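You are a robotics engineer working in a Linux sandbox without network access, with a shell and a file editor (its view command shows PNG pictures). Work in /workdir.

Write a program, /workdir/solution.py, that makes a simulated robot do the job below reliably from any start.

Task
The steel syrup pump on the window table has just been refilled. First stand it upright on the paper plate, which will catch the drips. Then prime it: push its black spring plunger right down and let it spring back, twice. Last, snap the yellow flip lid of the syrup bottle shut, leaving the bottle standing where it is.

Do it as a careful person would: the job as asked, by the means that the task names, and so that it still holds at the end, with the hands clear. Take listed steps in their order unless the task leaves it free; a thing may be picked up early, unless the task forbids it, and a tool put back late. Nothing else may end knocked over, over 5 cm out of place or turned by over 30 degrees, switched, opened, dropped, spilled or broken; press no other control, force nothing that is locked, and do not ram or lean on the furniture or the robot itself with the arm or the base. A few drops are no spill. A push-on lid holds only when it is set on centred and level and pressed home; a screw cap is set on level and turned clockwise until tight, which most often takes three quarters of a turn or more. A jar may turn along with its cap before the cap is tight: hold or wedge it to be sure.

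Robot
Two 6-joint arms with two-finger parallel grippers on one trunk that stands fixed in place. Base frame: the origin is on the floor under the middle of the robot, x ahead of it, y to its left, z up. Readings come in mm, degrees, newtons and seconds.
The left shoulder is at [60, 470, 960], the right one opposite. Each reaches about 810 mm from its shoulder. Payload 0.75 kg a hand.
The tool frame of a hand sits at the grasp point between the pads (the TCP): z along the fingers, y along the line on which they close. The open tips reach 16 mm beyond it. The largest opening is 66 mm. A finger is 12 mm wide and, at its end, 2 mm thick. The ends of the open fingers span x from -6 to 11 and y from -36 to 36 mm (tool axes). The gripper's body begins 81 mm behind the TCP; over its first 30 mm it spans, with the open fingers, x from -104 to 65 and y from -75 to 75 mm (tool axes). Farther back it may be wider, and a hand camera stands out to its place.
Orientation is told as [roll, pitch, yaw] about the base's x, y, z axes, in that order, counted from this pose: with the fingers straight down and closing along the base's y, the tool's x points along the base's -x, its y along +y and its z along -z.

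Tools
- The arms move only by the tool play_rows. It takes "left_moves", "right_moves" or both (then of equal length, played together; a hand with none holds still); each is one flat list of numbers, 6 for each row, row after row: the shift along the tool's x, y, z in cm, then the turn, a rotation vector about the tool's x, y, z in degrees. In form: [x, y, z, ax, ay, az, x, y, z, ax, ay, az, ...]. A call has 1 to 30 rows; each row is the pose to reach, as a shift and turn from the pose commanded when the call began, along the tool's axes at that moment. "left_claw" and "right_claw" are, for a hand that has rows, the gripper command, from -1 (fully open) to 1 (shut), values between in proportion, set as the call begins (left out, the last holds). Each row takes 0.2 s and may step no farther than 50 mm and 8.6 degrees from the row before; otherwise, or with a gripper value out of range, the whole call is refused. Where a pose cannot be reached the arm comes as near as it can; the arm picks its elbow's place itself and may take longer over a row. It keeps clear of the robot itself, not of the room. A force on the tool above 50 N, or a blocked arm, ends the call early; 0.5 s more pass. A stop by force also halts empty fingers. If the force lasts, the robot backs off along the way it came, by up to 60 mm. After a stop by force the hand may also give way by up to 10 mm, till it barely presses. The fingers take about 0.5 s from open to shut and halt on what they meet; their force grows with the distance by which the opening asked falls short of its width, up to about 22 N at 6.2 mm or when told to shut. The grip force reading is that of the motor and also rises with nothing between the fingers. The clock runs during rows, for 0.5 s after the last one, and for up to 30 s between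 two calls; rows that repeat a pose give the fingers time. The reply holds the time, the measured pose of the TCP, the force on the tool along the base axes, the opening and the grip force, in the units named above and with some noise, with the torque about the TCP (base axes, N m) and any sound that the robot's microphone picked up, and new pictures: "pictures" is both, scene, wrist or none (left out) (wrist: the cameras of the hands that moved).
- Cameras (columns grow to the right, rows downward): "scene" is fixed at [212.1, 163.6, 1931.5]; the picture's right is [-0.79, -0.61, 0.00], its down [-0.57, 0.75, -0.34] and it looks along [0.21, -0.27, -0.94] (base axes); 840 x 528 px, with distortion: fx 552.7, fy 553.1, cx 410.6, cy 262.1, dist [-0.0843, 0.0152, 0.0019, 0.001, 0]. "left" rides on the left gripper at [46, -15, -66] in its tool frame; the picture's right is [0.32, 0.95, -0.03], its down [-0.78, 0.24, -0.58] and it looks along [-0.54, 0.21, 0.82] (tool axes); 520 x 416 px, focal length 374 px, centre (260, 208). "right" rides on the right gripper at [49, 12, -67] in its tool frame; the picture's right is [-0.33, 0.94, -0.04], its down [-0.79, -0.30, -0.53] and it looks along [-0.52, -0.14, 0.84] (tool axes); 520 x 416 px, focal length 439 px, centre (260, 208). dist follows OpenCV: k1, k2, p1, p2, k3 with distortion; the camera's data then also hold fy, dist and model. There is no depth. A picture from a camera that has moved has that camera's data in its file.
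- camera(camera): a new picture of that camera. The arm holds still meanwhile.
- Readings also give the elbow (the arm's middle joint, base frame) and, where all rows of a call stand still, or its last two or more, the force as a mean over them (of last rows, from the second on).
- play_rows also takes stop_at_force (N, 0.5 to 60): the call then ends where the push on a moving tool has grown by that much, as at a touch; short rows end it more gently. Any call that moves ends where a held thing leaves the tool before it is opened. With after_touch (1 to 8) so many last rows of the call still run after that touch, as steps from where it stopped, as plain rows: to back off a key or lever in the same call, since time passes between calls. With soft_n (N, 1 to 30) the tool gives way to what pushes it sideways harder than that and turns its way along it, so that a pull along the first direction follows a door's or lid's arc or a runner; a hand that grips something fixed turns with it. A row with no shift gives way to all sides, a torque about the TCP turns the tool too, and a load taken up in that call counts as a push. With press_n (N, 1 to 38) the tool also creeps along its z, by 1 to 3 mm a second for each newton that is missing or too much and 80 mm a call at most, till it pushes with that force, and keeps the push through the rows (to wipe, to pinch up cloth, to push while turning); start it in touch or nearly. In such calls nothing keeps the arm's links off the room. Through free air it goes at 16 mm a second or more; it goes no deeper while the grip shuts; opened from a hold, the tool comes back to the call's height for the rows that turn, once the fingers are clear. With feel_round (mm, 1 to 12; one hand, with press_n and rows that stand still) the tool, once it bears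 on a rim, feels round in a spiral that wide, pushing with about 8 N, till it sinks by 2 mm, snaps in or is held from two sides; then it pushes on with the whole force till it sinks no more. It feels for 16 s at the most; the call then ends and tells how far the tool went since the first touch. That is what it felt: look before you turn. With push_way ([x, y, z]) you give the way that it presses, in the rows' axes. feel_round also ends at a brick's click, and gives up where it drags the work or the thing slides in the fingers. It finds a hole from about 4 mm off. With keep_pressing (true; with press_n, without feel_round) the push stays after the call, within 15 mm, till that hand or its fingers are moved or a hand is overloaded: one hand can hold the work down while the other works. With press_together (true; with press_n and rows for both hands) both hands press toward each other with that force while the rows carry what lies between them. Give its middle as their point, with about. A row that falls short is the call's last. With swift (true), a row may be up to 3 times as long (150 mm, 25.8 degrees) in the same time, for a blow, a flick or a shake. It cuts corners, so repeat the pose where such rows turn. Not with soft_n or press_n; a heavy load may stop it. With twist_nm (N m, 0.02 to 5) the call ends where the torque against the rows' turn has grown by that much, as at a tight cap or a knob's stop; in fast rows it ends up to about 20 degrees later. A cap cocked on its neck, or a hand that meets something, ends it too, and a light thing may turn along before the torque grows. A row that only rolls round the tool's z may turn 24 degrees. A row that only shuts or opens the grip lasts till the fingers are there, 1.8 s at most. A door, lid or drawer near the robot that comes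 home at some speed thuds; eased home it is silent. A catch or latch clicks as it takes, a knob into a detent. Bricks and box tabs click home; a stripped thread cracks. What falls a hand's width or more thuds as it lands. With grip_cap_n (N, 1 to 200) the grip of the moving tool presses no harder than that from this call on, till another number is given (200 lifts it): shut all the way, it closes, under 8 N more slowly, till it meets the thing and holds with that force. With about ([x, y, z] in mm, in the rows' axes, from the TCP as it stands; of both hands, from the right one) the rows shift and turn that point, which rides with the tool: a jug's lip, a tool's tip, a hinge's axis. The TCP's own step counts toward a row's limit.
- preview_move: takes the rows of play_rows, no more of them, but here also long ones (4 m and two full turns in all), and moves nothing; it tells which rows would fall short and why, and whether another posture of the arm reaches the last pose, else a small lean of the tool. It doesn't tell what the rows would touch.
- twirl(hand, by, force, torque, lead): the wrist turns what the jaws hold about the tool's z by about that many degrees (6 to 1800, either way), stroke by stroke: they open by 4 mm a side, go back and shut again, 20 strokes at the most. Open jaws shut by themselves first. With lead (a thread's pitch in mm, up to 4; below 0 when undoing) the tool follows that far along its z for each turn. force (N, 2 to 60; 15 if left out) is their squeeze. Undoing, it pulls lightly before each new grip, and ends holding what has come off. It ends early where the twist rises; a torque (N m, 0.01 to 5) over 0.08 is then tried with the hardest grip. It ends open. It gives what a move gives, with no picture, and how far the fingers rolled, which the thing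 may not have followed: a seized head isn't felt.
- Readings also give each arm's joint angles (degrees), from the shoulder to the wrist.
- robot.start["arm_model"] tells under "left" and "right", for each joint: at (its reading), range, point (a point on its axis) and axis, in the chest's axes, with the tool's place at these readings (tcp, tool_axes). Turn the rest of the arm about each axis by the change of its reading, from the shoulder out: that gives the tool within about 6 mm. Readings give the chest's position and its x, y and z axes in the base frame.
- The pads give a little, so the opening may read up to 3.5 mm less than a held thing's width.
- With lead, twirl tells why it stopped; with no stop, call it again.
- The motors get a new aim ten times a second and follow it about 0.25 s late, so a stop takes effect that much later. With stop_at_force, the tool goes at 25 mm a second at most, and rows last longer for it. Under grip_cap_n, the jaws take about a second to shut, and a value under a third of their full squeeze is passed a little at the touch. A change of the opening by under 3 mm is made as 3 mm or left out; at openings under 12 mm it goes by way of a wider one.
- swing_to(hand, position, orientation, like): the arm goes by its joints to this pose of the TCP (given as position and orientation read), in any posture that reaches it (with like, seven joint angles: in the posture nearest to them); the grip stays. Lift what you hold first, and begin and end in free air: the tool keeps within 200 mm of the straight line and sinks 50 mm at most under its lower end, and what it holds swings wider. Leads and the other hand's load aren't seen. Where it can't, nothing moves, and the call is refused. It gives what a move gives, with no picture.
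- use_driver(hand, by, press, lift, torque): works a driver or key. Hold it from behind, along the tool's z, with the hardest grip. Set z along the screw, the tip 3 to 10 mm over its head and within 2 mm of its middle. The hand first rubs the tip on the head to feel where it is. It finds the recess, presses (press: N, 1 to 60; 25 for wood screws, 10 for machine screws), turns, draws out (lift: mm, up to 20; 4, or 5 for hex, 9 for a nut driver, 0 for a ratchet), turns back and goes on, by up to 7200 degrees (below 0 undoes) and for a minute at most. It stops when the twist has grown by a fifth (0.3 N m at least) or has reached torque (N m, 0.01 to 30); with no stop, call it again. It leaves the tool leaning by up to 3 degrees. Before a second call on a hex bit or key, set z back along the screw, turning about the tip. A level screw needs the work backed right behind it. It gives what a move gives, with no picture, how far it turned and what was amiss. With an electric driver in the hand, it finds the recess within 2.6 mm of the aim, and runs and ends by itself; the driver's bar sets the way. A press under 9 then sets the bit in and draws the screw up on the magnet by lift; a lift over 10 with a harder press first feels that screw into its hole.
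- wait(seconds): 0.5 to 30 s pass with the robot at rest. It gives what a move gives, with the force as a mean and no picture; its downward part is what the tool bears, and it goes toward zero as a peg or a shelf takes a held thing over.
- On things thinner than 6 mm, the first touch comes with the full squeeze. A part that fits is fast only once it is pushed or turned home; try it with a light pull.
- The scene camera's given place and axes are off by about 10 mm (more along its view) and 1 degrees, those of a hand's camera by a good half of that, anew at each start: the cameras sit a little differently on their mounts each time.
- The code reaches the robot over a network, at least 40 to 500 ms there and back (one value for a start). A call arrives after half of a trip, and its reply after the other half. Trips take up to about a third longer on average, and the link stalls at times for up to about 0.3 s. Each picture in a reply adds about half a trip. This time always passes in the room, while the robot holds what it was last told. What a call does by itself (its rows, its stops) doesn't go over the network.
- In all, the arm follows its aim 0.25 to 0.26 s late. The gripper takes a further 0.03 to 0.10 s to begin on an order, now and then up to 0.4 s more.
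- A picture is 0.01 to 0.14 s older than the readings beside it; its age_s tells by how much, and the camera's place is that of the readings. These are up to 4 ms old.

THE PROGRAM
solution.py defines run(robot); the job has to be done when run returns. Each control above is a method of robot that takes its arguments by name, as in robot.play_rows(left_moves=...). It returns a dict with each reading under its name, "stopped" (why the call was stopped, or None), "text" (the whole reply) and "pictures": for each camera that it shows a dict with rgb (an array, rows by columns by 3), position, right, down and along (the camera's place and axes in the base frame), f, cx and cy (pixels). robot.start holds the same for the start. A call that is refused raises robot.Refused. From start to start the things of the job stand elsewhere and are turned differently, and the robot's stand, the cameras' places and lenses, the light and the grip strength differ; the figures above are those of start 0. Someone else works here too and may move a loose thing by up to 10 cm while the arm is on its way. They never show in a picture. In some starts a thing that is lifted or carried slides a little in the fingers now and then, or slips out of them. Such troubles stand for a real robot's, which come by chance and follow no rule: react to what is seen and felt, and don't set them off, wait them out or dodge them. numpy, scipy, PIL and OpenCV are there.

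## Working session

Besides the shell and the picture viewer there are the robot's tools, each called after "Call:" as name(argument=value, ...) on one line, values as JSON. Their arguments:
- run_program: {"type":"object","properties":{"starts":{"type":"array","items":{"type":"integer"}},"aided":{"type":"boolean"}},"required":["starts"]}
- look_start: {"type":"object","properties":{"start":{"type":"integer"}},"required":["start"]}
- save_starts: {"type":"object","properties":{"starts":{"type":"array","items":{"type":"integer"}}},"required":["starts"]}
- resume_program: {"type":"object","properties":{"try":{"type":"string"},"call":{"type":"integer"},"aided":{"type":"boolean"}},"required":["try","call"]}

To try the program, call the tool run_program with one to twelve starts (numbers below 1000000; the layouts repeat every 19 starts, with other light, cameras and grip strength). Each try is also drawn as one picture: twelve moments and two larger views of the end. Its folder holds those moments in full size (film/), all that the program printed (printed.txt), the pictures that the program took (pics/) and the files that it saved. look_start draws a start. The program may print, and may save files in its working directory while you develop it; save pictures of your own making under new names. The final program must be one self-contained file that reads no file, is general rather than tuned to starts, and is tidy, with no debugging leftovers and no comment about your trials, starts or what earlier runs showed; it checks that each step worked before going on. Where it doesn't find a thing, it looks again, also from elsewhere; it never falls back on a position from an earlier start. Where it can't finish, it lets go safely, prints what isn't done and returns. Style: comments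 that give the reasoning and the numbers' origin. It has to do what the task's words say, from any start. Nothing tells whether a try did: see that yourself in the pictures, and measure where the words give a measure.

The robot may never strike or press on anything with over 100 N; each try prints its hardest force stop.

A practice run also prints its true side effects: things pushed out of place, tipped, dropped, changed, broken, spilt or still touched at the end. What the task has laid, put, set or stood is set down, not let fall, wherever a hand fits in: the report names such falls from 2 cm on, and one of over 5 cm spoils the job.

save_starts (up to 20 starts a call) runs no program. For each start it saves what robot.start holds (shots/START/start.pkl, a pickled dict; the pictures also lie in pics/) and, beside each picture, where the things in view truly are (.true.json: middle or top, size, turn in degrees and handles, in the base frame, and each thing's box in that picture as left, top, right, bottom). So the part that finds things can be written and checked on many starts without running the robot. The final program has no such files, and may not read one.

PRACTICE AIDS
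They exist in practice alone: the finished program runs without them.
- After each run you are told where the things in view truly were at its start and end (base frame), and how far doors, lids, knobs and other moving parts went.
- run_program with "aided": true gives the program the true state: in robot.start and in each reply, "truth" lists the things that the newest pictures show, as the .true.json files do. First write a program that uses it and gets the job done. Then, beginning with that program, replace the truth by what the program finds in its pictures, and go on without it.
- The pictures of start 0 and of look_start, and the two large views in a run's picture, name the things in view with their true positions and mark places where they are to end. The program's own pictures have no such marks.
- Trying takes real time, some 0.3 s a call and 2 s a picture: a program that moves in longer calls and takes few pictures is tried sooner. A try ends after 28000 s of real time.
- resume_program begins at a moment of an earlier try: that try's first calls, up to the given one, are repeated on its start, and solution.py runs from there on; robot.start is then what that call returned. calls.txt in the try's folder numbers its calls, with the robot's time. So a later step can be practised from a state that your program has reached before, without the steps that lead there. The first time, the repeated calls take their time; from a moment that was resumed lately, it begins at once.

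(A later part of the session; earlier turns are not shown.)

```bash
cd /workdir && cat src/d_things.py
```

```text
# ---------------------------------------------------------------- finding the things

# The top of the knob, the spout's azimuth, and degrees off upright.
Pump = namedtuple("Pump", "top spout lean")
# The middle of the cap's top, the scale, the hinge's azimuth from there, and the lid's angle.
Bottle = namedtuple("Bottle", "cap size hinge angle")


def ring(radius, height, count):
    """Points and tangents of a level circle round the origin."""
    azimuths = np.arange(count) * 360 / count
    return radius * heading(azimuths) + height * UP, heading(azimuths + 90)


def flanks(upper, lower, eye, count):
    """The two straight outlines of a cone between (radius, height) ends, as seen from eye."""
    slope = (upper[0] - lower[0]) / (upper[1] - lower[1])
    width = (upper[0] + slope * (eye[2] - upper[1])) / max(np.hypot(eye[0], eye[1]), 1)
    half = np.degrees(np.arccos(np.clip(width, -1, 1)))
    return segments([[radius * heading(azimuth_of(eye) + side) + height * UP
                      for radius, height in (upper, lower)] for side in (-half, half)], count)


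def joined(parts):
    return tuple(np.concatenate(column) for column in zip(*parts))


def rays(points, eye):
    """Samples of the first 10 cm from each point toward the eye, to see what hides it."""
    return points[:, None] + np.geomspace(2, 100, 22)[:, None] * unit(eye - points)[:, None]


def best_places(shifts, scores, apart, count=3):
    """The best few shifts that lie apart from each other."""
    for _ in range(count):
        best = shifts[scores.argmax()]
        yield best
        scores = np.where(np.linalg.norm(shifts - best, axis=1) < apart, -np.inf, scores)


def search_lattice(view, near, reach, doubt):
    """Shifts to try, and the blur in pixels that bridges the gaps between them."""
    size = view.pixel_size(near)
    step = max(1.5 * size, reach / 80, 3.0)
    heights = (0, 1) if size > 1 else (2 * doubt, doubt)     # from afar, height hardly shows
    return grid((reach, step), (reach, step), heights), float(np.clip(step / size / 2, 1, 5))


def find_plate(view, near, reach, doubt):
    """The middle of the plate's rim, within reach of near; doubt is that of its height."""
    points, tangents = ring(PLATE_RADIUS, 0, 96)
    shifts = grid((reach, 8), (reach, 8), (0, 1))
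    inner, middle, outer = (view.values(view.grey, near + points[::4] * scale, shifts)
                            for scale in (0.7, 0.92, 1.08))
    scores = np.clip(np.minimum(inner, middle) - outer, 0, 0.15).mean(axis=1) / 0.15
    centre, quality = fit_outline([view], lambda x, _: (x + points, tangents, True),
                                  near + shifts[scores.argmax()], [30, 30, doubt])
    dbg("plate", centre, quality, scores.max())
    # A third of the rim is enough: the arm and the pump may hide the rest.
    return centre if min(quality, scores.max()) > 0.35 else None


def pump_outline(x, view):
    """x holds the top of the knob and the pump's lean about the base's x and y."""
    axes = turn([x[3], x[4], 0])
    eye = (view.position - x[:3]) @ axes
    points, tangents = joined([
        ring(*SHOULDER, 48), ring(*BODY_TOP, 48), ring(*KNOB_TOP, 28), ring(*KNOB_FOOT, 28),
        ring(*NECK_TOP, 20), ring(*NECK_FOOT, 28), flanks((KNOB_FOOT[0], -3), KNOB_FOOT, eye, 4),
        flanks(NECK_TOP, NECK_FOOT, eye, 5), flanks(BODY_TOP, (BODY_TOP[0], -150), eye, 6)])
    path = rays(points, eye)
    radii, heights = np.transpose(PUMP_PROFILE)
    seen = (level_distance(path, 0) > np.interp(-path[..., 2], -heights, radii, left=0) - 1).all(axis=1)
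    # The rounded shoulder shows an edge only where its surface turns away from the eye.
    sight = eye - points[:48]
    outward, upward = (sight * unit(points[:48] * [1, 1, 0])).sum(axis=1), sight[:, 2]
    bevel = 2 * outward + upward > 0
    seen[:96] &= np.r_[~bevel, bevel & (outward < 0.1 * upward)]
    return x[:3] + points @ axes.T, tangents @ axes.T, seen


def find_pump(view, near, reach, doubt, spout=None):
    """The pump, by its outline and by its black knob over a bright shoulder."""
    points, tangents, seen = pump_outline(np.r_[near, 0, 0], view)
    shifts, blur = search_lattice(view, near, reach, doubt)
    knob = view.values(view.grey, near + ring(10, -8, 6)[0], shifts).max(axis=1)
    shoulder = np.percentile(view.values(view.grey, near + ring(42, -62, 12)[0], shifts), 60, axis=1)
    contrast = np.clip(shoulder - knob, 0, 0.25)
    shifts, contrast = shifts[contrast > 0.08], contrast[contrast > 0.08]
    if not len(shifts):
        return None
    scores = contrast + view.agreement(points[seen][::2], tangents[seen][::2], shifts, blur)
    x, quality = max((fit_outline([view], pump_outline, np.r_[near + shift, 0, 0], [30, 30, doubt, 3, 3],
                                  np.r_[near + shift * [1, 1, 0], 0, 0], narrowing(3 * blur))
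                      for shift in best_places(shifts, scores, 10)), key=lambda fit: fit[1])
    dbg("pump", x, quality, scores.max())
    if quality < 0.5 or scores.max() < 0.4:
        return None
    if spout is None:
        sides = segments([[(25, y, -SPOUT_DEPTH), (SPOUT_LENGTH - 8, y, -SPOUT_DEPTH)] for y in (-3, 3)], 12)
        spout = max(range(-180, 180, 4), key=lambda azimuth: view.agreement(
            *(part @ about_z(azimuth).T for part in sides), x[None, :3], blur))
    return Pump(x[:3], spout, np.hypot(x[3], x[4]))


def bottle_outline(x, view):
    """x holds the bottle's foot, its scale, the hinge's azimuth, the lid's angle and the lean.

    One picture cannot tell size from distance, but the foot has to be on the table.
    """
    axes = turn([x[6], x[7], 0]) @ about_z(x[4])
    top = x[:3] + x[3] * BOTTLE_HEIGHT * UP
    eye = (view.position - top) @ axes / x[3]
    swing = about_y(x[5])
    cap = joined([ring(CAP_RADIUS, 0, 32), ring(CAP_RADIUS, -CAP_HEIGHT, 20),
                  flanks((CAP_RADIUS, -1), (CAP_RADIUS, 1 - CAP_HEIGHT), eye, 3)])
    lid = joined([ring(CAP_RADIUS, 1, 28), ring(CAP_RADIUS - 0.5, LID_THICKNESS, 28)])
    points, tangents = joined([cap, (HINGE + (lid[0] - HINGE) @ swing.T, lid[1] @ swing.T)])

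    def in_disc(path, low, high):
        return (level_distance(path, 0) < CAP_RADIUS - 0.7) & (path[..., 2] > low) & (path[..., 2] < high)

    path = rays(points, eye)
    inside = in_disc(path, -CAP_HEIGHT, 0) | in_disc(HINGE + (path - HINGE) @ swing, 1, LID_THICKNESS)
    return top + x[3] * points @ axes.T, tangents @ axes.T, ~inside.any(axis=1)


def find_bottle(view, foot, reach, doubt, hinge=None):
    """The bottle, by its bright yellow cap, and the way that its lid stands.

    A lid that is down hides where its hinge is, so it is looked for only with hinge given.
    """
    near = foot + BOTTLE_HEIGHT * UP
    points, tangents = ring(CAP_RADIUS, 0, 24)
    middle = near + 0.6 * points[::3]
    shifts, blur = search_lattice(view, near, reach, doubt)
    red, green, blue = np.moveaxis(view.rgb, 2, 0)
    yellow = np.minimum(red, green) - blue
    strong = (yellow > 0.27 * view.rgb.max(axis=2) + 0.02).astype(np.float32)
    shifts = shifts[view.values(strong, middle, shifts).mean(axis=1) > 0.8]
    # A chair's seat may be as yellow, but it is far larger.
    shifts = shifts[view.values(strong, near + 4 * points, shifts).mean(axis=1) < 0.5]
    if not len(shifts):
        return None
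    scores = (view.values(yellow, middle, shifts).mean(axis=1)
              + view.agreement(near + points, tangents, shifts, blur))
    # The lid has the cap's hue; the amber body lies about 0.15 further toward red.
    hue = (green - blue) / np.maximum(red - blue, 0.02)
    hue -= np.median(view.values(hue, middle, shifts[[scores.argmax()]]))
    capness = np.where(strong, np.clip(2.2 + 25 * hue, -1, 1), -1) * view.free

    def merit(x):
        """The model should cover what has the cap's hue, with its outline along edges.

        Lid and cap have the same size; the cap is the brighter of the two.
        """
        outline, along, seen = bottle_outline(x, view)
        covered = view.covered_by(outline[:-56]) | view.covered_by(outline[-56:])
        area = capness[covered].sum() * view.pixel_size(near) ** 2 / (np.pi * CAP_RADIUS ** 2)
        return (0.5 * area + view.agreement(outline[seen], along[seen], np.zeros((1, 3)), blur)[0]
                + 2 * view.values(yellow, middle - near, outline[None, :32].mean(axis=1)).mean())

    lids = list(itertools.product(range(-180, 180, 12), (100, 118, 134, 148)))
    if hinge is not None:
        lids += [(hinge, angle) for angle in (3, 20, 40, 60, 80)]
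    starts = sorted((np.r_[foot + shift, 1, lid, 0, 0] for shift in best_places(shifts, scores, 10)
                     for lid in lids), key=merit, reverse=True)
    x, quality = max((fit_outline([view], bottle_outline, start, [30, 30, doubt, 0.05, 12, 12, 2, 2],
                                  np.r_[start[:2], foot[2], start[3:]], narrowing(3 * blur))
                      for start in starts[:6]), key=lambda fit: merit(fit[0]))
    dbg("bottle", x, quality, merit(x))
    if quality < 0.5 or merit(x) < 1:
        return None
    return Bottle(x[:3] + x[3] * BOTTLE_HEIGHT * UP, *x[3:6])
```

```bash
cd /workdir && cat src/e_arm.py src/f_table.py
```

```text
# ---------------------------------------------------------------- the arms

# Link lengths and the crank of the upper arm, as worked out from arm_model.
UPPER_ARM, FOREARM, HAND, CRANK = 305.9, 300.0, 199.7, 11.23
# The joints' ranges less a margin.  The elbow stays a little bent, and the wrist bent
# to one side, so that no path meets a singular posture.
JOINT_LOW = np.array([-130.0, -90.0, 25.0, -160.0, 12.0, -165.0])
JOINT_HIGH = np.array([130.0, 67.0, 160.0, 160.0, 120.0, 165.0])
# Folded up beside the table, as the left arm stands when the robot starts.
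PARKED = np.array([0.0, -19.0, 90.0, 0.0, 109.0, 0.0])
OPEN, SHUT, WIDEST = -1.0, 1.0, 66.0

# Measured by moving each joint to and fro, with and without a load.
STIFFNESS = np.array([2.0, 2.3, 4.0, 0.7, 1.0, 0.5])      # N m per degree
FRICTION = np.array([0.0, 0.8, 0.4, 0.1, 0.1, 0.1])       # degrees of lag, on the low side
OWN_SAG = 2.0                                             # the empty arm sags as under this load

# Balls (x, y, z, radius; tool axes) that cover the gripper behind its fingers:
# the rail, the camera, the bracket opposite, the motor and the wrist.
HAND_BALLS = np.array([(x, y, -97, 21) for x in (-15, 5) for y in (-56, -19, 19, 56)]
                      + [(50, 0, -82, 32), (-60, 0, -115, 26), (-95, 0, -122, 30),
                         (0, 0, -140, 42), (0, 0, -195, 42)], float)


def hand_axes(azimuth, dip):
    """Fingers pointing along azimuth and dip below level, with the camera on top.

    From there it looks down on the work, with the dark table behind it.
    """
    return about_z(azimuth) @ about_y(90 + dip) @ about_z(180)


def between(start, end, step=15.0):
    """Poses on the straight way from one pose to another, the first left out."""
    shift, spin = end[0] - start[0], turn_vector(start[1].T @ end[1])
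    count = int(max(np.linalg.norm(shift) / step, np.linalg.norm(spin) / (step / 4))) + 1
    return [(start[0] + shift * k / count, start[1] @ turn(spin * k / count))
            for k in range(1, count + 1)]


def allowed(path):
    return bool(np.all((np.array(path) > JOINT_LOW) & (np.array(path) < JOINT_HIGH)))


def ramp(start, end, count):
    """Evenly spaced values from start to end, the first left out."""
    return list(np.linspace(start, end, count + 1)[1:])


class Arm:
    """One arm: its kinematics, its last readings and the pose it was last told."""

    def __init__(self, robot, side):
        self.robot, self.side = robot, side
        self.shoulder = np.add(robot.start["chest position"], robot.start["arm_model"][side]["point"][1])
        self.read(robot.start)
        self.aim = self.position, self.axes
        self.way = np.zeros(6)          # the sense in which each joint was last driven
        self.mount = None
        self.heard = ""

    def read(self, reply):
        self.position = np.array(reply[self.side + "_position"], float)
        angles = Rotation.from_euler("xyz", reply[self.side + "_orientation"], degrees=True)
        self.axes = angles.as_matrix() @ np.diag([-1.0, 1.0, -1.0])
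        self.q = self.joints((self.position, self.axes))
        self.force = np.array(reply[self.side + "_ft_force"], float)
        self.opening = reply[self.side + "_opening"]

    def bearing(self, point):
        return azimuth_of(point - self.shoulder)

    def links(self, q):
        """Elbow, wrist and the tool's pose at six joint angles."""
        waist = about_z(q[0])
        elbow = self.shoulder + UPPER_ARM * waist @ about_y(q[1] + CRANK)[:, 2]
        forearm = waist @ about_y(q[1] + q[2])
        wrist = elbow + FOREARM * forearm[:, 2]
        axes = forearm @ about_z(q[3]) @ about_y(q[4]) @ about_z(q[5])
        return elbow, wrist, (wrist + HAND * axes[:, 2], axes)

    def joints(self, pose):
        """Joint angles for a pose, elbow up; out of reach gives a straight elbow."""
        position, axes = pose
        wrist = position - HAND * axes[:, 2] - self.shoulder
        cosine = (wrist @ wrist - UPPER_ARM ** 2 - FOREARM ** 2) / (2 * UPPER_ARM * FOREARM)
        bend = np.arccos(np.clip(cosine, -1, 1))
        lean = (np.arctan2(np.hypot(wrist[0], wrist[1]), wrist[2])
                - np.arctan2(FOREARM * np.sin(bend), UPPER_ARM + FOREARM * np.cos(bend)))
        waist, lean, bend = azimuth_of(wrist), np.degrees(lean), np.degrees(bend)
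        m = (about_z(waist) @ about_y(lean + bend)).T @ axes
        return np.r_[waist, lean - CRANK, bend + CRANK, np.degrees(
            [np.arctan2(m[1, 2], m[0, 2]), np.arccos(np.clip(m[2, 2], -1, 1)), np.arctan2(m[2, 1], -m[2, 0])])]

    def pose(self, q):
        return self.links(q)[2]

    def tipped(self, q, azimuth, height):
        """The posture with q's first three joints whose hand is tipped to bring the tool to height."""
        wrist = self.links(q)[1]
        axes = hand_axes(azimuth, np.degrees(np.arcsin(np.clip((wrist[2] - height) / HAND, -1, 1))))
        return self.joints((wrist + HAND * axes[:, 2], axes))

    def give(self, q):
        """Degrees by which each joint yields to a newton hanging on the tool."""
        drops = [self.pose(q)[0][2] - self.pose(q + step)[0][2] for step in 0.01 * np.eye(6)]
        return np.array(drops) / 1000 / np.radians(0.01) / STIFFNESS

    def balls(self, path, opening):
        """Centres and radii of balls that cover fingers, hand and forearm along a path."""
        fingers = np.concatenate([finger_corners(opening, side, (0, 12, 24, 36, 50, 70, 95)) for side in (-1, 1)])
        hand = np.r_[fingers, HAND_BALLS[:, :3]]
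        centres = [np.r_[position + hand @ axes.T, np.linspace(elbow, wrist, 6)]
                   for elbow, wrist, (position, axes) in map(self.links, path)]
        return np.array(centres), np.r_[np.zeros(len(fingers)), HAND_BALLS[:, 3], np.full(6, 40.0)]

    def play(self, poses, claw=None):
        """Go through poses, a row each.  A stop by the robot means that something is amiss."""
        poses = [pose for pair in itertools.pairwise([self.aim] + poses) for pose in between(*pair, 33)]
        for first in range(0, len(poses), 30):
            position, axes = self.aim
            part = poses[first:first + 30]
            rows = [np.r_[(p - position) @ axes / 10, turn_vector(axes.T @ a)] for p, a in part]
            order = {self.side + "_moves": np.ravel(rows).tolist()}
            if claw is not None:
                order[self.side + "_claw"] = claw
            reply = self.robot.play_rows(**order)
            self.read(reply)
            self.heard += str(reply.get("heard", ""))
            self.aim = (self.position, self.axes) if reply["stopped"] else part[-1]
            if reply["stopped"]:
                raise Stopped(reply["stopped"])

    def follow(self, path, load=None, push=0.0):
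        """Lead the joints along a path, each aimed ahead by what friction and load take.

        With load given, the sag is reckoned from it.  Otherwise it is taken as it reads
        now, so that repeating a move removes its error; push adds that much downward force.
        """
        sag = self.q + FRICTION * self.way - self.joints(self.aim) - push * self.give(self.q)
        poses = []
        for last, q in itertools.pairwise([self.q] + path):
            self.way = np.where(np.abs(q - last) > 0.03, np.sign(q - last), self.way)
            if load is not None:
                sag = (OWN_SAG + load) * self.give(q)
            poses.append(self.pose(q + FRICTION * self.way - sag))
        # Taking up the slack is spread over some rows; the last row lets the arm come to rest.
        self.play(between(self.aim, poses[0], 12) + poses[1:] + poses[-1:])

    def move(self, position, axes, step=12.0, load=None):
        """In a straight line, by about step millimetres a row."""
        path = [self.joints(pose) for pose in between((self.position, self.axes), (position, axes), step)]
        self.follow(path, load)

    def settle(self, position, axes, within=2.0, step=12.0):
        """Move, and make up for what friction has kept back."""
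        for _ in range(4):
            self.move(position, axes, step)
            if np.linalg.norm(position - self.position) < within:
                return
        if np.linalg.norm(position - self.position) > within + 6:
            raise Trouble(f"something holds the {self.side} hand back")

    def grip(self, claw):
        self.play([self.aim] * 4, claw)

    def snapshot(self):
        """The hand camera's picture, with the camera's stated place in tool axes."""
        picture = self.robot.camera(camera=self.side)["pictures"][self.side]
        view = View(picture)
        return View(picture, (view.position - self.position) @ self.axes, self.axes.T @ view.axes)

    def look(self):
        """A view from the hand's camera, placed where it truly sits, less the fingers."""
        picture = self.robot.camera(camera=self.side)["pictures"][self.side]
        view = View(picture, self.position + self.axes @ self.mount[0], self.axes @ self.mount[1])
        for side in (-1, 1):
            finger = finger_corners(self.opening - 2, side, (-1, 60))
            view.free[view.covered_by(self.position + finger @ self.axes.T)] = 0
        keep("hand", view, self)
        return view

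    def calibrate(self):
        """Find the camera's mount.  Part closed, both fingers are sure to be in view."""
        for opening in (48.0, 58.0, 40.0):
            self.grip(1 - 2 * opening / WIDEST)
            view = self.snapshot()
            position, axes, quality = fit_mount(view, self.opening)
            dbg("mount", self.side, position, quality)
            self.mount = (position, axes) if quality > 0.7 else (view.position, view.axes)
            if quality > 0.7:
                break
        self.grip(OPEN)

    def viewpoint(self, target, axes, distance):
        """Where the tool shows target from that distance, between the open fingers."""
        camera = self.mount[0]
        sight = unit(np.array([2.0, 0.0, TIP_Z]) - camera)
        return target - axes @ (camera + distance * sight)


# ---------------------------------------------------------------- what stands where

# Room to keep from a thing: one that the hand's own camera has just measured, and any other.
TIGHT, WIDE = 2.0, 20.0
# Someone may shift a thing by 10 cm; half as much again allows for our own errors.
STRAY = 150.0


def post_gap(points, top, radius):
    """Distance from an upright cylinder that stands on the table."""
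    out, above = level_distance(points, top) - radius, points[..., 2] - top[2]
    return np.where((out > 0) & (above > 0), np.hypot(out, above), np.maximum(out, above))


def rod_gap(points, start, end, radius):
    span = end - start
    along = np.clip((points - start) @ span / (span @ span), 0, 1)
    return np.linalg.norm(points - start - along[..., None] * span, axis=-1) - radius


def outlet(pump):
    return pump.top + SPOUT_LENGTH * heading(pump.spout) - SPOUT_DEPTH * UP


def pump_gap(balls, pump):
    centres, radii = balls
    gaps = [post_gap(centres, pump.top, NECK_FOOT[0]),
            post_gap(centres, pump.top - 62 * UP, PUMP_RADIUS),
            rod_gap(centres, pump.top - SPOUT_DEPTH * UP, outlet(pump), 5),
            rod_gap(centres, outlet(pump), outlet(pump) - 15 * UP, 8)]
    return (np.min(gaps, axis=0) - radii).min()


def round_hinge(bottle, angle, radius):
    """A point in the lid's plane of swing; angle 0 lies over the cap, 90 above the hinge."""
    return bottle.cap + bottle.size * about_z(bottle.hinge) @ (HINGE + about_y(angle) @ [-radius, 0, 0])


def bottle_gap(balls, bottle):
    centres, radii = balls
    lid = round_hinge(bottle, bottle.angle + 12, CAP_RADIUS + 2)
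    gaps = [post_gap(centres, bottle.cap, BOTTLE_RADIUS * bottle.size),
            np.linalg.norm(centres - lid, axis=-1) - (CAP_RADIUS + 3) * bottle.size]
    return (np.min(gaps, axis=0) - radii).min()


class Table:
    """The things as they were last seen, and the arms' ways between them."""

    def __init__(self, robot, arms):
        self.robot, self.arms = robot, arms
        self.plate = self.pump = self.bottle = None
        self.offset = np.zeros(3)       # the scene camera's error, once a hand has measured it

    @property
    def height(self):
        return self.plate[2] - PLATE_HEIGHT

    def scene(self):
        picture = self.robot.camera(camera="scene")["pictures"]["scene"]
        view = View(picture, np.add(picture["position"], self.offset))
        keep("scene", view)
        return view

    def update(self, view, names=("plate", "pump", "bottle")):
        """Look for things in a view; returns the names of those that it does not show."""
        missing = []
        for name in names:
            if name == "plate":
                found = (find_plate(view, view.middle(USUAL_TABLE + PLATE_HEIGHT), 700, 15)
                         if self.plate is None else find_plate(view, self.plate, STRAY, 0.5))
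            elif self.plate is None:                  # the plate tells the table's height
                found = None
            elif name == "pump":
                near, reach = (self.plate, 420) if self.pump is None else (self.pump.top, 2 * STRAY)
                found = find_pump(view, at_height(near, self.height + PUMP_HEIGHT), reach, 3)
            else:
                near, reach = (self.plate, 420) if self.bottle is None else (self.bottle.cap, STRAY)
                found = find_bottle(view, at_height(near, self.height), reach, 3)
            if found is None:
                missing.append(name)
            else:
                setattr(self, name, found)
        return missing

    def survey(self, names=("plate", "pump", "bottle")):
        """Find things with the arms out of the way, and failing that from the hands."""
        for arm in self.arms:
            self.travel(arm, PARKED)
        missing = self.update(self.scene(), names)
        for arm in self.arms:
            for waist in (-35, -70, 35, 70):
                if missing:
                    self.travel(arm, np.r_[waist, PARKED[1:]])
                    missing = self.update(arm.look(), self.update(self.scene(), missing))
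            self.travel(arm, PARKED)
        if missing:
            raise Trouble("cannot see the " + " or the ".join(missing))

    def align(self, shift):
        """Move the scene camera, and all that it has seen, by its measured error."""
        self.offset = self.offset + shift
        self.plate = self.plate + shift
        self.pump = self.pump._replace(top=self.pump.top + shift)
        self.bottle = self.bottle._replace(cap=self.bottle.cap + shift)

    def room(self, balls, pump_margin=WIDE, bottle_margin=WIDE, pump=None):
        """The least room to spare between the balls and the things, beyond the margins."""
        centres, radii = balls
        gaps = [(centres[..., 2] - radii).min() - WIDE
                - (USUAL_TABLE + PLATE_HEIGHT if self.plate is None else self.plate[2])]
        if self.pump is None or self.bottle is None:        # they might stand anywhere
            return gaps[0] - PUMP_HEIGHT
        return min(*gaps, pump_gap(balls, pump or self.pump) - pump_margin,
                   bottle_gap(balls, self.bottle) - bottle_margin)

    def travel(self, arm, goal):
        """Go to a posture by the joints, with the shoulder raised as far as the things ask."""
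        if np.abs(goal - arm.q).max() < 3:
            return
        ways = []
        for lift in (0, 8, 16, 25, 35):
            up = lift * np.eye(6)[1]
            path = []
            for start, end in itertools.pairwise([arm.q, arm.q - up, goal - up, goal]):
                # About as many millimetres does the hand go for a degree of each joint.
                path += ramp(start, end, int(np.linalg.norm((end - start) * [10, 10, 7, 4, 4, 4]) / 25) + 1)
            balls, radii = arm.balls(path, WIDEST)
            rooms = np.array([self.room((centres, radii)) for centres in balls])
            # Both ends may be tight, so it is the whole way's lack of room that counts.
            ways.append((np.sum(np.maximum(50 - rooms, 0) ** 2) + 20 * lift, lift, path))
        dbg("travel", arm.side, goal, [(round(w[0]), w[1]) for w in ways])
        arm.follow(min(ways)[2], load=0)
```

```bash
cd /workdir && cat src/g_job.py dev/dbg.py dev/mk.sh
```

```text
# ---------------------------------------------------------------- the pump onto the plate

# Only the neck fits between the fingers.  It tapers upward, so they end up under the
# knob, where the pump hangs plumb and cannot slide through.
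GRIP_DEPTH, HANG_DEPTH = 38.0, 30.0       # of the tool below the knob's top: at first, and then
PUMP_WEIGHT = 10.0                        # from the joints' sag with the full pump
CARRY_HEIGHT = PLATE_HEIGHT + 14.0        # of the pump's foot: just over the rim
# The spout reaches almost to the rim, so the pump stands this far back from the middle.
SET_BACK = 14.0
# The pump is as much as the arm bears: wrist and elbow lift it, but the shoulder can only
# hold or lower it.  So the fingers start dipped, and lift by coming up to about level.
# Tipped higher they would meet the pump's shoulder, and steeper they would shed the knob.
GRIP_DIPS, CARRY_DIPS = (12, 18), (-2, 5, 12)
FAR, NEAR = 250.0, 135.0                  # the camera's distances for finding and for measuring

Carry = namedtuple("Carry", "merit path pump")


def grip_point(pump, axes):
    """The pads' middle, 3 mm above the tool's axis, goes just past the neck's axis."""
    return pump.top - GRIP_DEPTH * UP + axes @ [-3, 0, 3]


def backed_out(position, axes):
    """From a grip on the neck, straight back till the fingertips are clear of the knob."""
    return position - 50 * heading(azimuth_of(axes[:, 2]))


def plan_carry(table, arm, start, spout, target):
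    """The best level way from the posture start to over target, or None."""
    position, axes = arm.pose(start)
    first = azimuth_of(axes[:, 2])
    side = np.sign(wrapped(first - arm.bearing(position)))
    ways = []
    # Where the plate is nearer than the pump, the hand swings aside instead of drawing in.
    for swing, dip in itertools.product(range(12, 100, 5), CARRY_DIPS):
        last = first + wrapped(arm.bearing(target) + side * swing - first)
        place = target - SET_BACK * heading(spout + last - first)
        pump = Pump(at_height(place, table.height + PUMP_HEIGHT), spout + last - first, 0)
        axes = hand_axes(last, dip)
        down = grip_point(pump, axes)
        end = arm.joints((at_height(down, position[2]), axes))
        leaving = [arm.joints((point, axes)) for point in (down, backed_out(down, axes))]
        if end[1] < start[1] - 0.3 or not allowed([end] + leaving):
            continue
        count = int(level_distance(position, place) / 35 + abs(last - first) / 20) + 1
        turns = ramp(0, last - first, count)
        path = [arm.tipped(q, first + turned, position[2]) for q, turned in zip(ramp(start, end, count), turns)]
        dips = [-np.degrees(np.arcsin(arm.pose(q)[1][2, 2])) for q in path]
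        if not allowed(path) or min(dips) < CARRY_DIPS[0] - 4:
            continue
        carried = np.array([arm.pose(q)[0] + [-60 * UP, -120 * UP, 90 * heading(spout + turned) + 10 * UP]
                            for q, turned in zip(path, turns)]), [PUMP_RADIUS, PUMP_RADIUS, 20]
        room = min(bottle_gap(balls, table.bottle) for balls in
                   (carried, arm.balls(path, 30), arm.balls(leaving, WIDEST))) - WIDE
        if room > -WIDE / 2:
            ways.append(Carry(min(room, 25) - abs(last - first) / 10 - swing / 10 - abs(dip) / 4
                              - max(45 - end[2], 0), path, pump))
    return max(ways, key=lambda way: way.merit, default=None)


def plan_grip(table, pump, target):
    """The arm and the hand's axes with which the pump is best taken to target, or None."""
    ways = []
    for arm, swing, dip in itertools.product(table.arms, (-60, -45, -33, -23, -15, 15, 23, 33, 45, 60), GRIP_DIPS):
        azimuth = arm.bearing(pump.top) + swing
        axes = hand_axes(azimuth, dip)
        point = grip_point(pump, axes)
        path = [arm.joints((p, axes)) for p in (arm.viewpoint(point, axes, FAR), backed_out(point, axes), point)]
        # The spout must not come down on a finger when the pump settles in the grip.
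        spout_room = abs(wrapped(pump.spout - azimuth + 180)) - 55
        room = min(table.room(arm.balls(path, WIDEST), TIGHT, WIDE / 2, pump), spout_room / 4)
        if allowed(path) and room > 0:
            lifted = arm.tipped(path[-1], azimuth, pump.top[2] - HANG_DEPTH + CARRY_HEIGHT)
            carry = plan_carry(table, arm, lifted, pump.spout, target)
            if carry:
                merit = carry.merit + 3 * min(room, 6) - abs(abs(swing) - 23) / 10 - dip / 4 - max(45 - path[-1][2], 0)
                ways.append((merit, arm, axes, swing, dip, room, carry))
    best = max(ways, key=lambda way: way[0], default=None)
    dbg("grip plan", len(ways), best and (best[1].side, best[0], best[3:6], best[6].merit, best[6].path[-1]))
    return best and best[1:3]


def measure_pump(table, arm, axes, depth, distance, reach):
    """Look at the pump from the hand, aiming depth below the knob's top; returns its shift."""
    arm.move(arm.viewpoint(table.pump.top - depth * UP, axes, distance), axes)
    pump = find_pump(arm.look(), table.pump.top, reach, reach / 5, table.pump.spout)
    if pump is None:
        raise Trouble("the pump is not where it was seen")
    return pump


def approach_pump(table, arm, axes, depth):
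    """Bring the hand close to the pump, and measure the pump from there."""
    planned = table.pump
    table.travel(arm, arm.joints((arm.viewpoint(planned.top - depth * UP, axes, FAR), axes)))
    seen = measure_pump(table, arm, axes, depth, FAR, 70)
    if "pump" not in table.update(table.scene()):
        if level_distance(table.pump.top, planned.top) > 20 or abs(wrapped(table.pump.spout - planned.spout)) > 15:
            raise Trouble("the pump has been moved")
        table.align(seen.top - table.pump.top)
    table.pump = seen
    table.pump = measure_pump(table, arm, axes, depth, NEAR, 20)
    if table.pump.lean > 12:
        raise Trouble("the pump does not stand upright")


def holds_pump(arm):
    """The neck is 28 to 40 mm thick, and the pads give by up to 3.5 mm."""
    return 2 * NECK_TOP[0] - 5 < arm.opening < 2 * NECK_FOOT[0] + 2


def bear(arm, q, height, load=None):
    """Go to a posture with the pump; the wrist makes up for any sag of the shoulder."""
    azimuth = azimuth_of(arm.pose(q)[1][:, 2])
    for _ in range(3):
        goal = arm.tipped(np.r_[q[0], max(q[1], arm.q[1]), q[2:]], azimuth, height)
        arm.follow(ramp(arm.q, goal, int(np.linalg.norm(arm.pose(goal)[0] - arm.position) / 7) + 2), load)
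        show(arm, "bear")
        if not holds_pump(arm):
            raise Trouble("the pump has slipped from the fingers")
        if arm.position[2] > height - 5:
            return
        load = None
    raise Trouble("the pump is too heavy to keep above the plate's rim")


def set_down(table, arm):
    """Lower the pump till it stands, let go and draw the hand back."""
    if holds_pump(arm):
        standing = at_height(arm.position, table.height + PUMP_HEIGHT - HANG_DEPTH)
        # The tool is level with the shoulder, so that joint alone takes it straight down.
        drop = np.degrees((arm.position[2] - standing[2]) / level_distance(arm.position, arm.shoulder))
        goal = arm.q + drop * np.eye(6)[1]
        arm.follow(ramp(arm.q, goal, 10))
        show(arm, "lowered")
        arm.follow([goal + 0.3 * np.eye(6)[1]], load=0)
        show(arm, "unloaded")
    arm.grip(OPEN)
    show(arm, "opened")
    arm.move(backed_out(arm.position, arm.axes) + 3 * UP, arm.axes, 6, load=2)
    show(arm, "backed")


def move_pump(table):
    plan = plan_grip(table, table.pump, table.plate)
    if plan is None:
        raise Trouble("no arm can take the pump to the plate")
    arm, axes = plan
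    approach_pump(table, arm, axes, GRIP_DEPTH)
    point = grip_point(table.pump, axes)
    arm.settle((point + 3 * backed_out(point, axes)) / 4, axes, 3)
    show(arm, "entry")
    try:
        arm.settle(point, axes, step=6)
        show(arm, "at")
        arm.look()
        arm.grip(SHUT)
        show(arm, "shut")
        if not holds_pump(arm):
            raise Trouble("the fingers have missed the pump's neck")
        height = table.pump.top[2] - HANG_DEPTH + CARRY_HEIGHT
        bear(arm, arm.q, height, PUMP_WEIGHT)
        for _ in range(3):
            plate = table.plate
            carry = plan_carry(table, arm, arm.q, table.pump.spout, plate)
            if carry is None:
                raise Trouble("the plate is out of this grip's reach")
            for q in carry.path:
                bear(arm, q, height)
            table.pump = carry.pump
            table.update(table.scene(), ["plate"])
            if level_distance(plate, table.plate) < 8:
                break
    finally:
        set_down(table, arm)


def stands_on_plate(table):
    """On the plate's flat middle, with the outlet inside the rim."""
    dbg("on plate", level_distance(table.pump.top, table.plate), level_distance(outlet(table.pump), table.plate))
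    return (level_distance(table.pump.top, table.plate) < 28
            and level_distance(outlet(table.pump), table.plate) < PLATE_RADIUS - 15)


def place_pump(table):
    table.survey()
    if not stands_on_plate(table):
        move_pump(table)
        table.survey(["plate", "pump"])
        if not stands_on_plate(table):
            raise Trouble("the pump is not in the middle of the plate")


# ---------------------------------------------------------------- pressing

# With shut fingers dipped by over 20 degrees, this is their lowest point (tool axes).
FINGERTIP = np.array([TIP_LOW, 0.0, TIP_Z - 1])


def press(arm, deepest, enough):
    """Push straight down, 3 N more at a time, till enough(heights of the fingertip) says so.

    The soft joints would let the tip wander and tip the thing over, so each step also
    steers it back over its spot.  Returns those heights, with the hand back at its start.
    """
    start, axes = arm.position, arm.axes
    heights = []
    try:
        for _ in range(16):
            arm.follow([arm.joints((at_height(start, arm.position[2] - 1), axes))], push=3)
            heights.append((arm.position + arm.axes @ FINGERTIP)[2])
            show(arm, "press", heights[-1] - deepest, (arm.position - start)[:2])
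            if enough(heights) or heights[-1] < deepest or np.linalg.norm(arm.force) > 44:
                break
    finally:
        arm.move(start, axes, 6, load=0)
        arm.settle(start, axes, 4)
        show(arm, "released")
    return heights


def plan_plunger(table):
    """The arm and the hand's axes for the plunger: the nearer the shoulder, the stiffer."""
    top, ways = table.pump.top, []
    for arm, swing, dip in itertools.product(table.arms, (-60, -45, -30, -18, 18, 30, 45, 60), (24, 30, 38, 48)):
        axes = hand_axes(arm.bearing(top) + swing, dip)
        touch = top - axes @ FINGERTIP
        path = [arm.joints((p, axes)) for p in (arm.viewpoint(top, axes, FAR), touch + 25 * UP, touch + 8 * UP)]
        room = table.room(arm.balls(path, 0), -WIDE, WIDE)
        if allowed(path) and room > 0:
            merit = (min(room, 20) + dip / 2 - abs(swing) / 6 - max(55 - min(q[2] for q in path), 0)
                     - level_distance(top, arm.shoulder) / 4)
            ways.append((merit, arm, axes, swing, dip, room, path[-1]))
    if not ways:
        raise Trouble("no arm reaches the plunger")
    best = max(ways, key=lambda way: way[0])
    dbg("plunger plan", best[1].side, best[3:])
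    return best[1:3]


def prime_pump(table, strokes):
    arm, axes = plan_plunger(table)
    approach_pump(table, arm, axes, 15)
    while len(strokes) < 2:
        top = table.pump.top
        arm.grip(SHUT)
        arm.settle(top + 25 * UP - axes @ FINGERTIP, axes, 6)
        arm.settle(top + 10 * UP - axes @ FINGERTIP, axes, 3)
        heights = press(arm, top[2] - STROKE - 15, lambda h: False)
        strokes.append(top[2] - heights[-1])
        arm.grip(OPEN)
        table.pump = measure_pump(table, arm, axes, 15, NEAR, 20)


# ---------------------------------------------------------------- the lid

# The middle of the shut fingers' end (tool axes) is led round the hinge at this radius.
PADDLE, SWEEP_RADIUS = np.array([3.0, 0.0, 10.0]), 34.0


def sweep_points(bottle, axes):
    """The tool's way: in from the side under the open lid, then round the hinge till over the cap."""
    first = bottle.angle + 55
    under = round_hinge(bottle, first, SWEEP_RADIUS + 8)
    beside = under - 40 * heading(azimuth_of(axes[:, 2]))
    arc = [round_hinge(bottle, angle, SWEEP_RADIUS) for angle in ramp(first, 55, int(first / 30))]
    return [point - axes @ PADDLE for point in [beside + 40 * UP, beside, under] + arc]


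def plan_lid(table):
    """The arm and the hand's axes for the lid: the fingers lie about along its hinge."""
    bottle, ways = table.bottle, []
    for arm, side, skew, dip in itertools.product(table.arms, (-1, 1), (60, 75, 90, 105), (30, 40, 50)):
        axes = hand_axes(bottle.hinge + side * skew, dip)
        points = [arm.viewpoint(bottle.cap, axes, FAR)] + sweep_points(bottle, axes)
        path = [arm.joints((point, axes)) for point in points]
        room = table.room(arm.balls(path, WIDEST), WIDE, -np.inf)
        if allowed(path) and np.ptp(np.array(path)[:, 3]) < 90 and room > 0:
            merit = (min(room, 30) - abs(skew - 80) / 3 - dip / 2 - max(55 - min(q[2] for q in path), 0)
                     - level_distance(bottle.cap, arm.shoulder) / 20)
            ways.append((merit, arm, axes, side * skew, dip, room, path[-1]))
    if not ways:
        raise Trouble("no arm reaches the lid")
    best = max(ways, key=lambda way: way[0])
    dbg("lid plan", best[1].side, best[3:])
    return best[1:3]


def measure_bottle(table, arm, axes, distance, reach):
    last = table.bottle
    arm.move(arm.viewpoint(last.cap + 10 * (UP + heading(last.hinge)), axes, distance), axes)
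    if arm.opening < WIDEST - 3:
        arm.grip(OPEN)
    bottle = find_bottle(arm.look(), at_height(last.cap, table.height), reach, 8, last.hinge)
    if bottle is None:
        raise Trouble("the bottle is not where it was seen")
    table.bottle = bottle
    show(arm, "Lseen", bottle.cap)


def shut_lid(table):
    table.survey(["bottle"])
    arm, axes = plan_lid(table)
    table.travel(arm, arm.joints((arm.viewpoint(table.bottle.cap, axes, FAR), axes)))
    measure_bottle(table, arm, axes, FAR, 70)
    measure_bottle(table, arm, axes, NEAR + 20, 25)
    if table.bottle.angle > 25:
        arm.grip(SHUT)
        for point in sweep_points(table.bottle, axes):
            arm.settle(point, axes, 3, 6)
            show(arm, "Lsweep", arm.position - point)
        arm.move(arm.position + 25 * UP, axes)
        measure_bottle(table, arm, axes, NEAR + 20, 25)
    if table.bottle.angle > 45:
        raise Trouble("the lid has not come down")
    spot = round_hinge(table.bottle, 0, CAP_RADIUS + 4) + LID_THICKNESS * UP
    arm.grip(SHUT)
    arm.settle(spot + 35 * UP - axes @ FINGERTIP, axes, 6)
    arm.settle(spot + 15 * UP - axes @ FINGERTIP, axes)
    arm.heard = ""
    press(arm, spot[2] - 20, lambda _: "click" in arm.heard)
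    measure_bottle(table, arm, axes, NEAR + 20, 25)
    if "click" not in arm.heard:
        raise Trouble("the lid has not clicked")


# ---------------------------------------------------------------- the job

def run(robot):
    arms = [Arm(robot, "left"), Arm(robot, "right")]
    table = Table(robot, arms)
    for arm in arms:
        arm.calibrate()
    strokes = []
    place_pump(table)
    prime_pump(table, strokes)
    shut_lid(table)
    for arm in arms:
        table.travel(arm, PARKED)


import pickle as _pickle
np.set_printoptions(precision=1,suppress=True,linewidth=250,legacy='1.25')
_LOG=[]; _OUT=[]; _T={}
def _r(x):
    if isinstance(x,(float,np.floating)): return round(float(x),2)
    if isinstance(x,(tuple,list)): return [_r(y) for y in x]
    if isinstance(x,np.ndarray): return np.round(x,1 if np.abs(x).max()>2 else 2).tolist()
    return x
def dbg(*a): _OUT.append(' '.join(str(_r(x)).replace(',','') for x in (_T.get('t',0),)+a))
def truth(n): return _T.get(n)
_N=('maple syrup pump','maple syrup pump head','paper plate','cane syrup bottle','cane syrup bottle flip lid')
def note(tag,**k): _LOG.append(('note',dict(k,tag=tag),{}))
def keep(tag,v,arm=None,**k):
    note(tag,picture=v.picture,position=v.position,axes=v.axes,tool=None if arm is None else (arm.position,arm.axes),opening=None if arm is None else arm.opening,side=None if arm is None else arm.side,
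         truth={n:truth(n) for n in _N},t=_T.get('t',0),**k)
def show(a,tag,*more):
    p,h,pl,b,l=[truth(n) for n in _N]; s=()
    if tag[0]=='L' or (tag in('press','released') and b and level_distance(a.position,np.array(b['centre']))<80):
        if b and l: s=(l['now'],b['centre'][:2],b['foot_top_z'][1],b['tilt'],b['yaw'])
    elif p and h: s=(h['now'],np.array(h['handles'][0])-a.position,p['foot_top_z'][0]-pl['foot_top_z'][0],p['tilt'])
    dbg(tag,*more,'p',a.position,'e',(a.q-a.joints(a.aim))[1:5],'F',a.force.round().astype(int),a.opening,'|',*s)
class _Log:
    def __init__(s,robot):
        s.r=robot; s.start=robot.start; s.Refused=robot.Refused; _LOG.clear(); _OUT.clear(); _T.clear(); s.add('start',{},robot.start)
    def add(s,n,k,o):
        _LOG.append((n,k,o)); _T['t']=o.get('time_s',_T.get('t'))
        for t in o.get('truth') or []:
            old=_T.get(t['name'])
            if old and t['name'] in(_N[2],_N[3]) and np.linalg.norm(np.subtract(old['centre'],t['centre']))>8: dbg('   MOVED',t['name'],old['centre'],t['centre'],old['yaw'],t['yaw'])
            _T[t['name']]=t
        extra={a:b for a,b in o.items() if a in('stopped','heard') and b}
        if extra: dbg('   !!',str(extra)[:130])
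    def __getattr__(s,n):
        f=getattr(s.r,n)
        def g(**k):
            o=f(**k); s.add(n,k,o); return o
        return g
_run=run
def run(robot):
    try: _run(_Log(robot))
    finally: _pickle.dump(_LOG,open('log.pkl','wb')); open('dbg.txt','w').write('\n'.join(_OUT)+'\n')
cd /workdir; cat src/*.py dev/dbg.py > solution.py
```

```bash
cd /workdir && sh dev/mk.sh && python -c "import solution" && cat dev/lib.py dev/p1.py
```

```text
import glob,pickle,os,json,sys
for _f in sorted(glob.glob('/workdir/src/*.py')): exec(compile(open(_f).read(),_f,'exec'))
np.set_printoptions(precision=2,suppress=True,linewidth=200)
class Fake:
    def __init__(s,start): s.start=start
def save(f,im): cv2.imwrite(f,np.ascontiguousarray(im[...,::-1]))
def tile(ims,cols):
    ims=list(ims)+[ims[0]*0]*(-len(ims)%cols)
    return np.vstack([np.hstack(ims[i:i+cols]) for i in range(0,len(ims),cols)])
def jac(a,q):
    p,R=a.links(q)[2]; J=[]
    for d in np.eye(6)*1e-3:
        p2,R2=a.links(q+d)[2]; J.append(np.r_[(p2-p)/1000,np.radians(turn_vector(R2@R.T))]/np.radians(1e-3))
    return np.array(J).T
DBG=[]
def dbg(*a): DBG.append(a)
def wrap(a): return (a+180)%360-180
def draw(v,outs,c=None,half=None,size=300):
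    im=v.picture['rgb']
    if c is None: o=np.zeros(2); k=size/im.shape[1]; im=cv2.resize(im,None,fx=k,fy=k,interpolation=cv2.INTER_AREA if k<1 else cv2.INTER_CUBIC)
    else:
        h=int(half/v.pixel_size(c)); o=v.project(c).astype(int)-h; k=size/2/h
        im=cv2.resize(np.pad(im,((900,900),(900,900),(0,0)))[o[1]+900:o[1]+900+2*h,o[0]+900:o[0]+900+2*h],(size,size),interpolation=cv2.INTER_CUBIC)
    im=np.ascontiguousarray(im)
    for P in outs:
        for p in (v.project(P)-o+.5)*k-.5: cv2.circle(im,tuple(np.round(np.clip(p,-9999,9999)).astype(int).tolist()),1,(255,0,0),-1)
    return im
def noteview(k):
    v=View(k['picture'],k['position'],k['axes'])
    if k.get('tool') is not None:
        for side in(-1,1): v.free[v.covered_by(k['tool'][0]+finger_corners(k['opening']-2,side,(-1,60))@k['tool'][1].T)]=0
    return v
exec(open('/workdir/dev/lib.py').read())
np.set_printoptions(precision=0,legacy='1.25')
import time
def world(s):
    T={}
    for k in range(s,76,19):
        for f in glob.glob(f'shots/{k}/pics/*.true.json'): T.update({t['name']:t for t in json.load(open(f))['things']})
    st=pickle.load(open(f'shots/{s}/start.pkl','rb')); arms=[Arm(Fake(st),x) for x in('left','right')]
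    for a,y in zip(arms,(-14,12)): a.mount=np.array([48.,y,-66]),None
    t=Table(None,arms); t.plate=at_height(np.array(T['paper plate']['centre']),790)
    t.pump=Pump(at_height(np.array(T['maple syrup pump']['centre']),1004),T['maple syrup pump']['yaw']-90,0)
    if 'cane syrup bottle' in T and 'cane syrup bottle flip lid' in T:
        b=T['cane syrup bottle']; l=T['cane syrup bottle flip lid']
        t.bottle=Bottle(np.r_[b['centre'][:2],770+b['size'][2]],b['size'][2]/162,azimuth_of(l['axis'])-90,l['now'])
    else: t.bottle=Bottle(np.array([392.,-635,932]),1,-51,109)
    return t
if __name__=='__main__':
  for s in range(19):
    t=world(s); DBG.clear(); t0=time.time()
    g=plan_grip(t,t.pump,t.plate)
    if not g: print(s,'no grip'); continue
    a,ax=g; q=a.joints((grip_point(t.pump,ax),ax)); c=plan_carry(t,a,a.tipped(q,azimuth_of(ax[:,2]),1008),t.pump.spout,t.plate); t.pump=c.pump
    d=DBG[-1]; print(s,d[1],d[2][0][0],np.array(d[2][2]),q,c.path[-1],round(c.merit),round(wrapped(c.pump.spout)),end=' ')
    for f in(plan_plunger,plan_lid):
        try: f(t); d=DBG[-1]; print('|',d[1][0],np.array(d[2][:3]),d[2][3][2:5],end=' ')
        except Trouble as e: print(e,end=' ')
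    print(round(time.time()-t0,1))
```

Call:
run_program(starts=[0], aided=true)

```text
start 0: the program crashed; ended at 124 s after 59 calls; force stops 0; side effects: maple pump head was pressed out of turn; the hand isn't clear of maple pump head; picture: runs/013_start0/film.png
truly, at the start (base frame, mm): maple syrup pump middle [528.0, -258.0, 873.0], turned 90.0 degrees; paper plate middle [562.0, -27.0, 783.0], turned 119.0 degrees; maple syrup pump head middle [550.0, -258.0, 996.0], slid to -0.0 (shut 0.0, open 13.0); cane syrup bottle flip lid middle [398.0, 43.0, 950.0], turned to 124.0 degrees (shut 0.0, open 150.0); cane syrup bottle middle [366.0, 42.0, 854.0], turned -88.0 degrees
truly, at the end (base frame, mm): maple syrup pump middle [542.0, -31.0, 880.0], turned 98.0 degrees; paper plate middle [562.0, -27.0, 783.0], turned 119.0 degrees; maple syrup pump head middle [564.0, -27.0, 1003.0], slid to -0.0 (shut 0.0, open 13.0); cane syrup bottle flip lid middle [398.0, 43.0, 950.0], turned to 124.1 degrees (shut 0.0, open 150.0); cane syrup bottle middle [366.0, 42.0, 854.0], turned -88.0 degrees; first window table middle [592.0, -121.0, 388.0], turned -88.0 degrees
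truly, parts that move: maple syrup pump head slides from 0 (shut) to 13 (open) mm: -0 at the start, -0 to 13 on the way, -0 at the end; cane syrup bottle flip lid turns from 0 (shut) to 150 (open) degrees: 124 at the start, 124 to 124.1 on the way, 124.1 at the end
Traceback (most recent call last):
  File "solution.py", line 1185, in run
    try: _run(_Log(robot))
         ~~~~^^^^^^^^^^^^^
  File "solution.py", line 1140, in run
    prime_pump(table, strokes)
    ~~~~~~~~~~^^^^^^^^^^^^^^^^
  File "solution.py", line 1056, in prime_pump
    table.pump = measure_pump(table, arm, axes, 15, NEAR, 20)
                 ~~~~~~~~~~~~^^^^^^^^^^^^^^^^^^^^^^^^^^^^^^^^
  File "solution.py", line 892, in measure_pump
    raise Trouble("the pump is not where it was seen")
<run_path>.Trouble: the pump is not where it was seen
```

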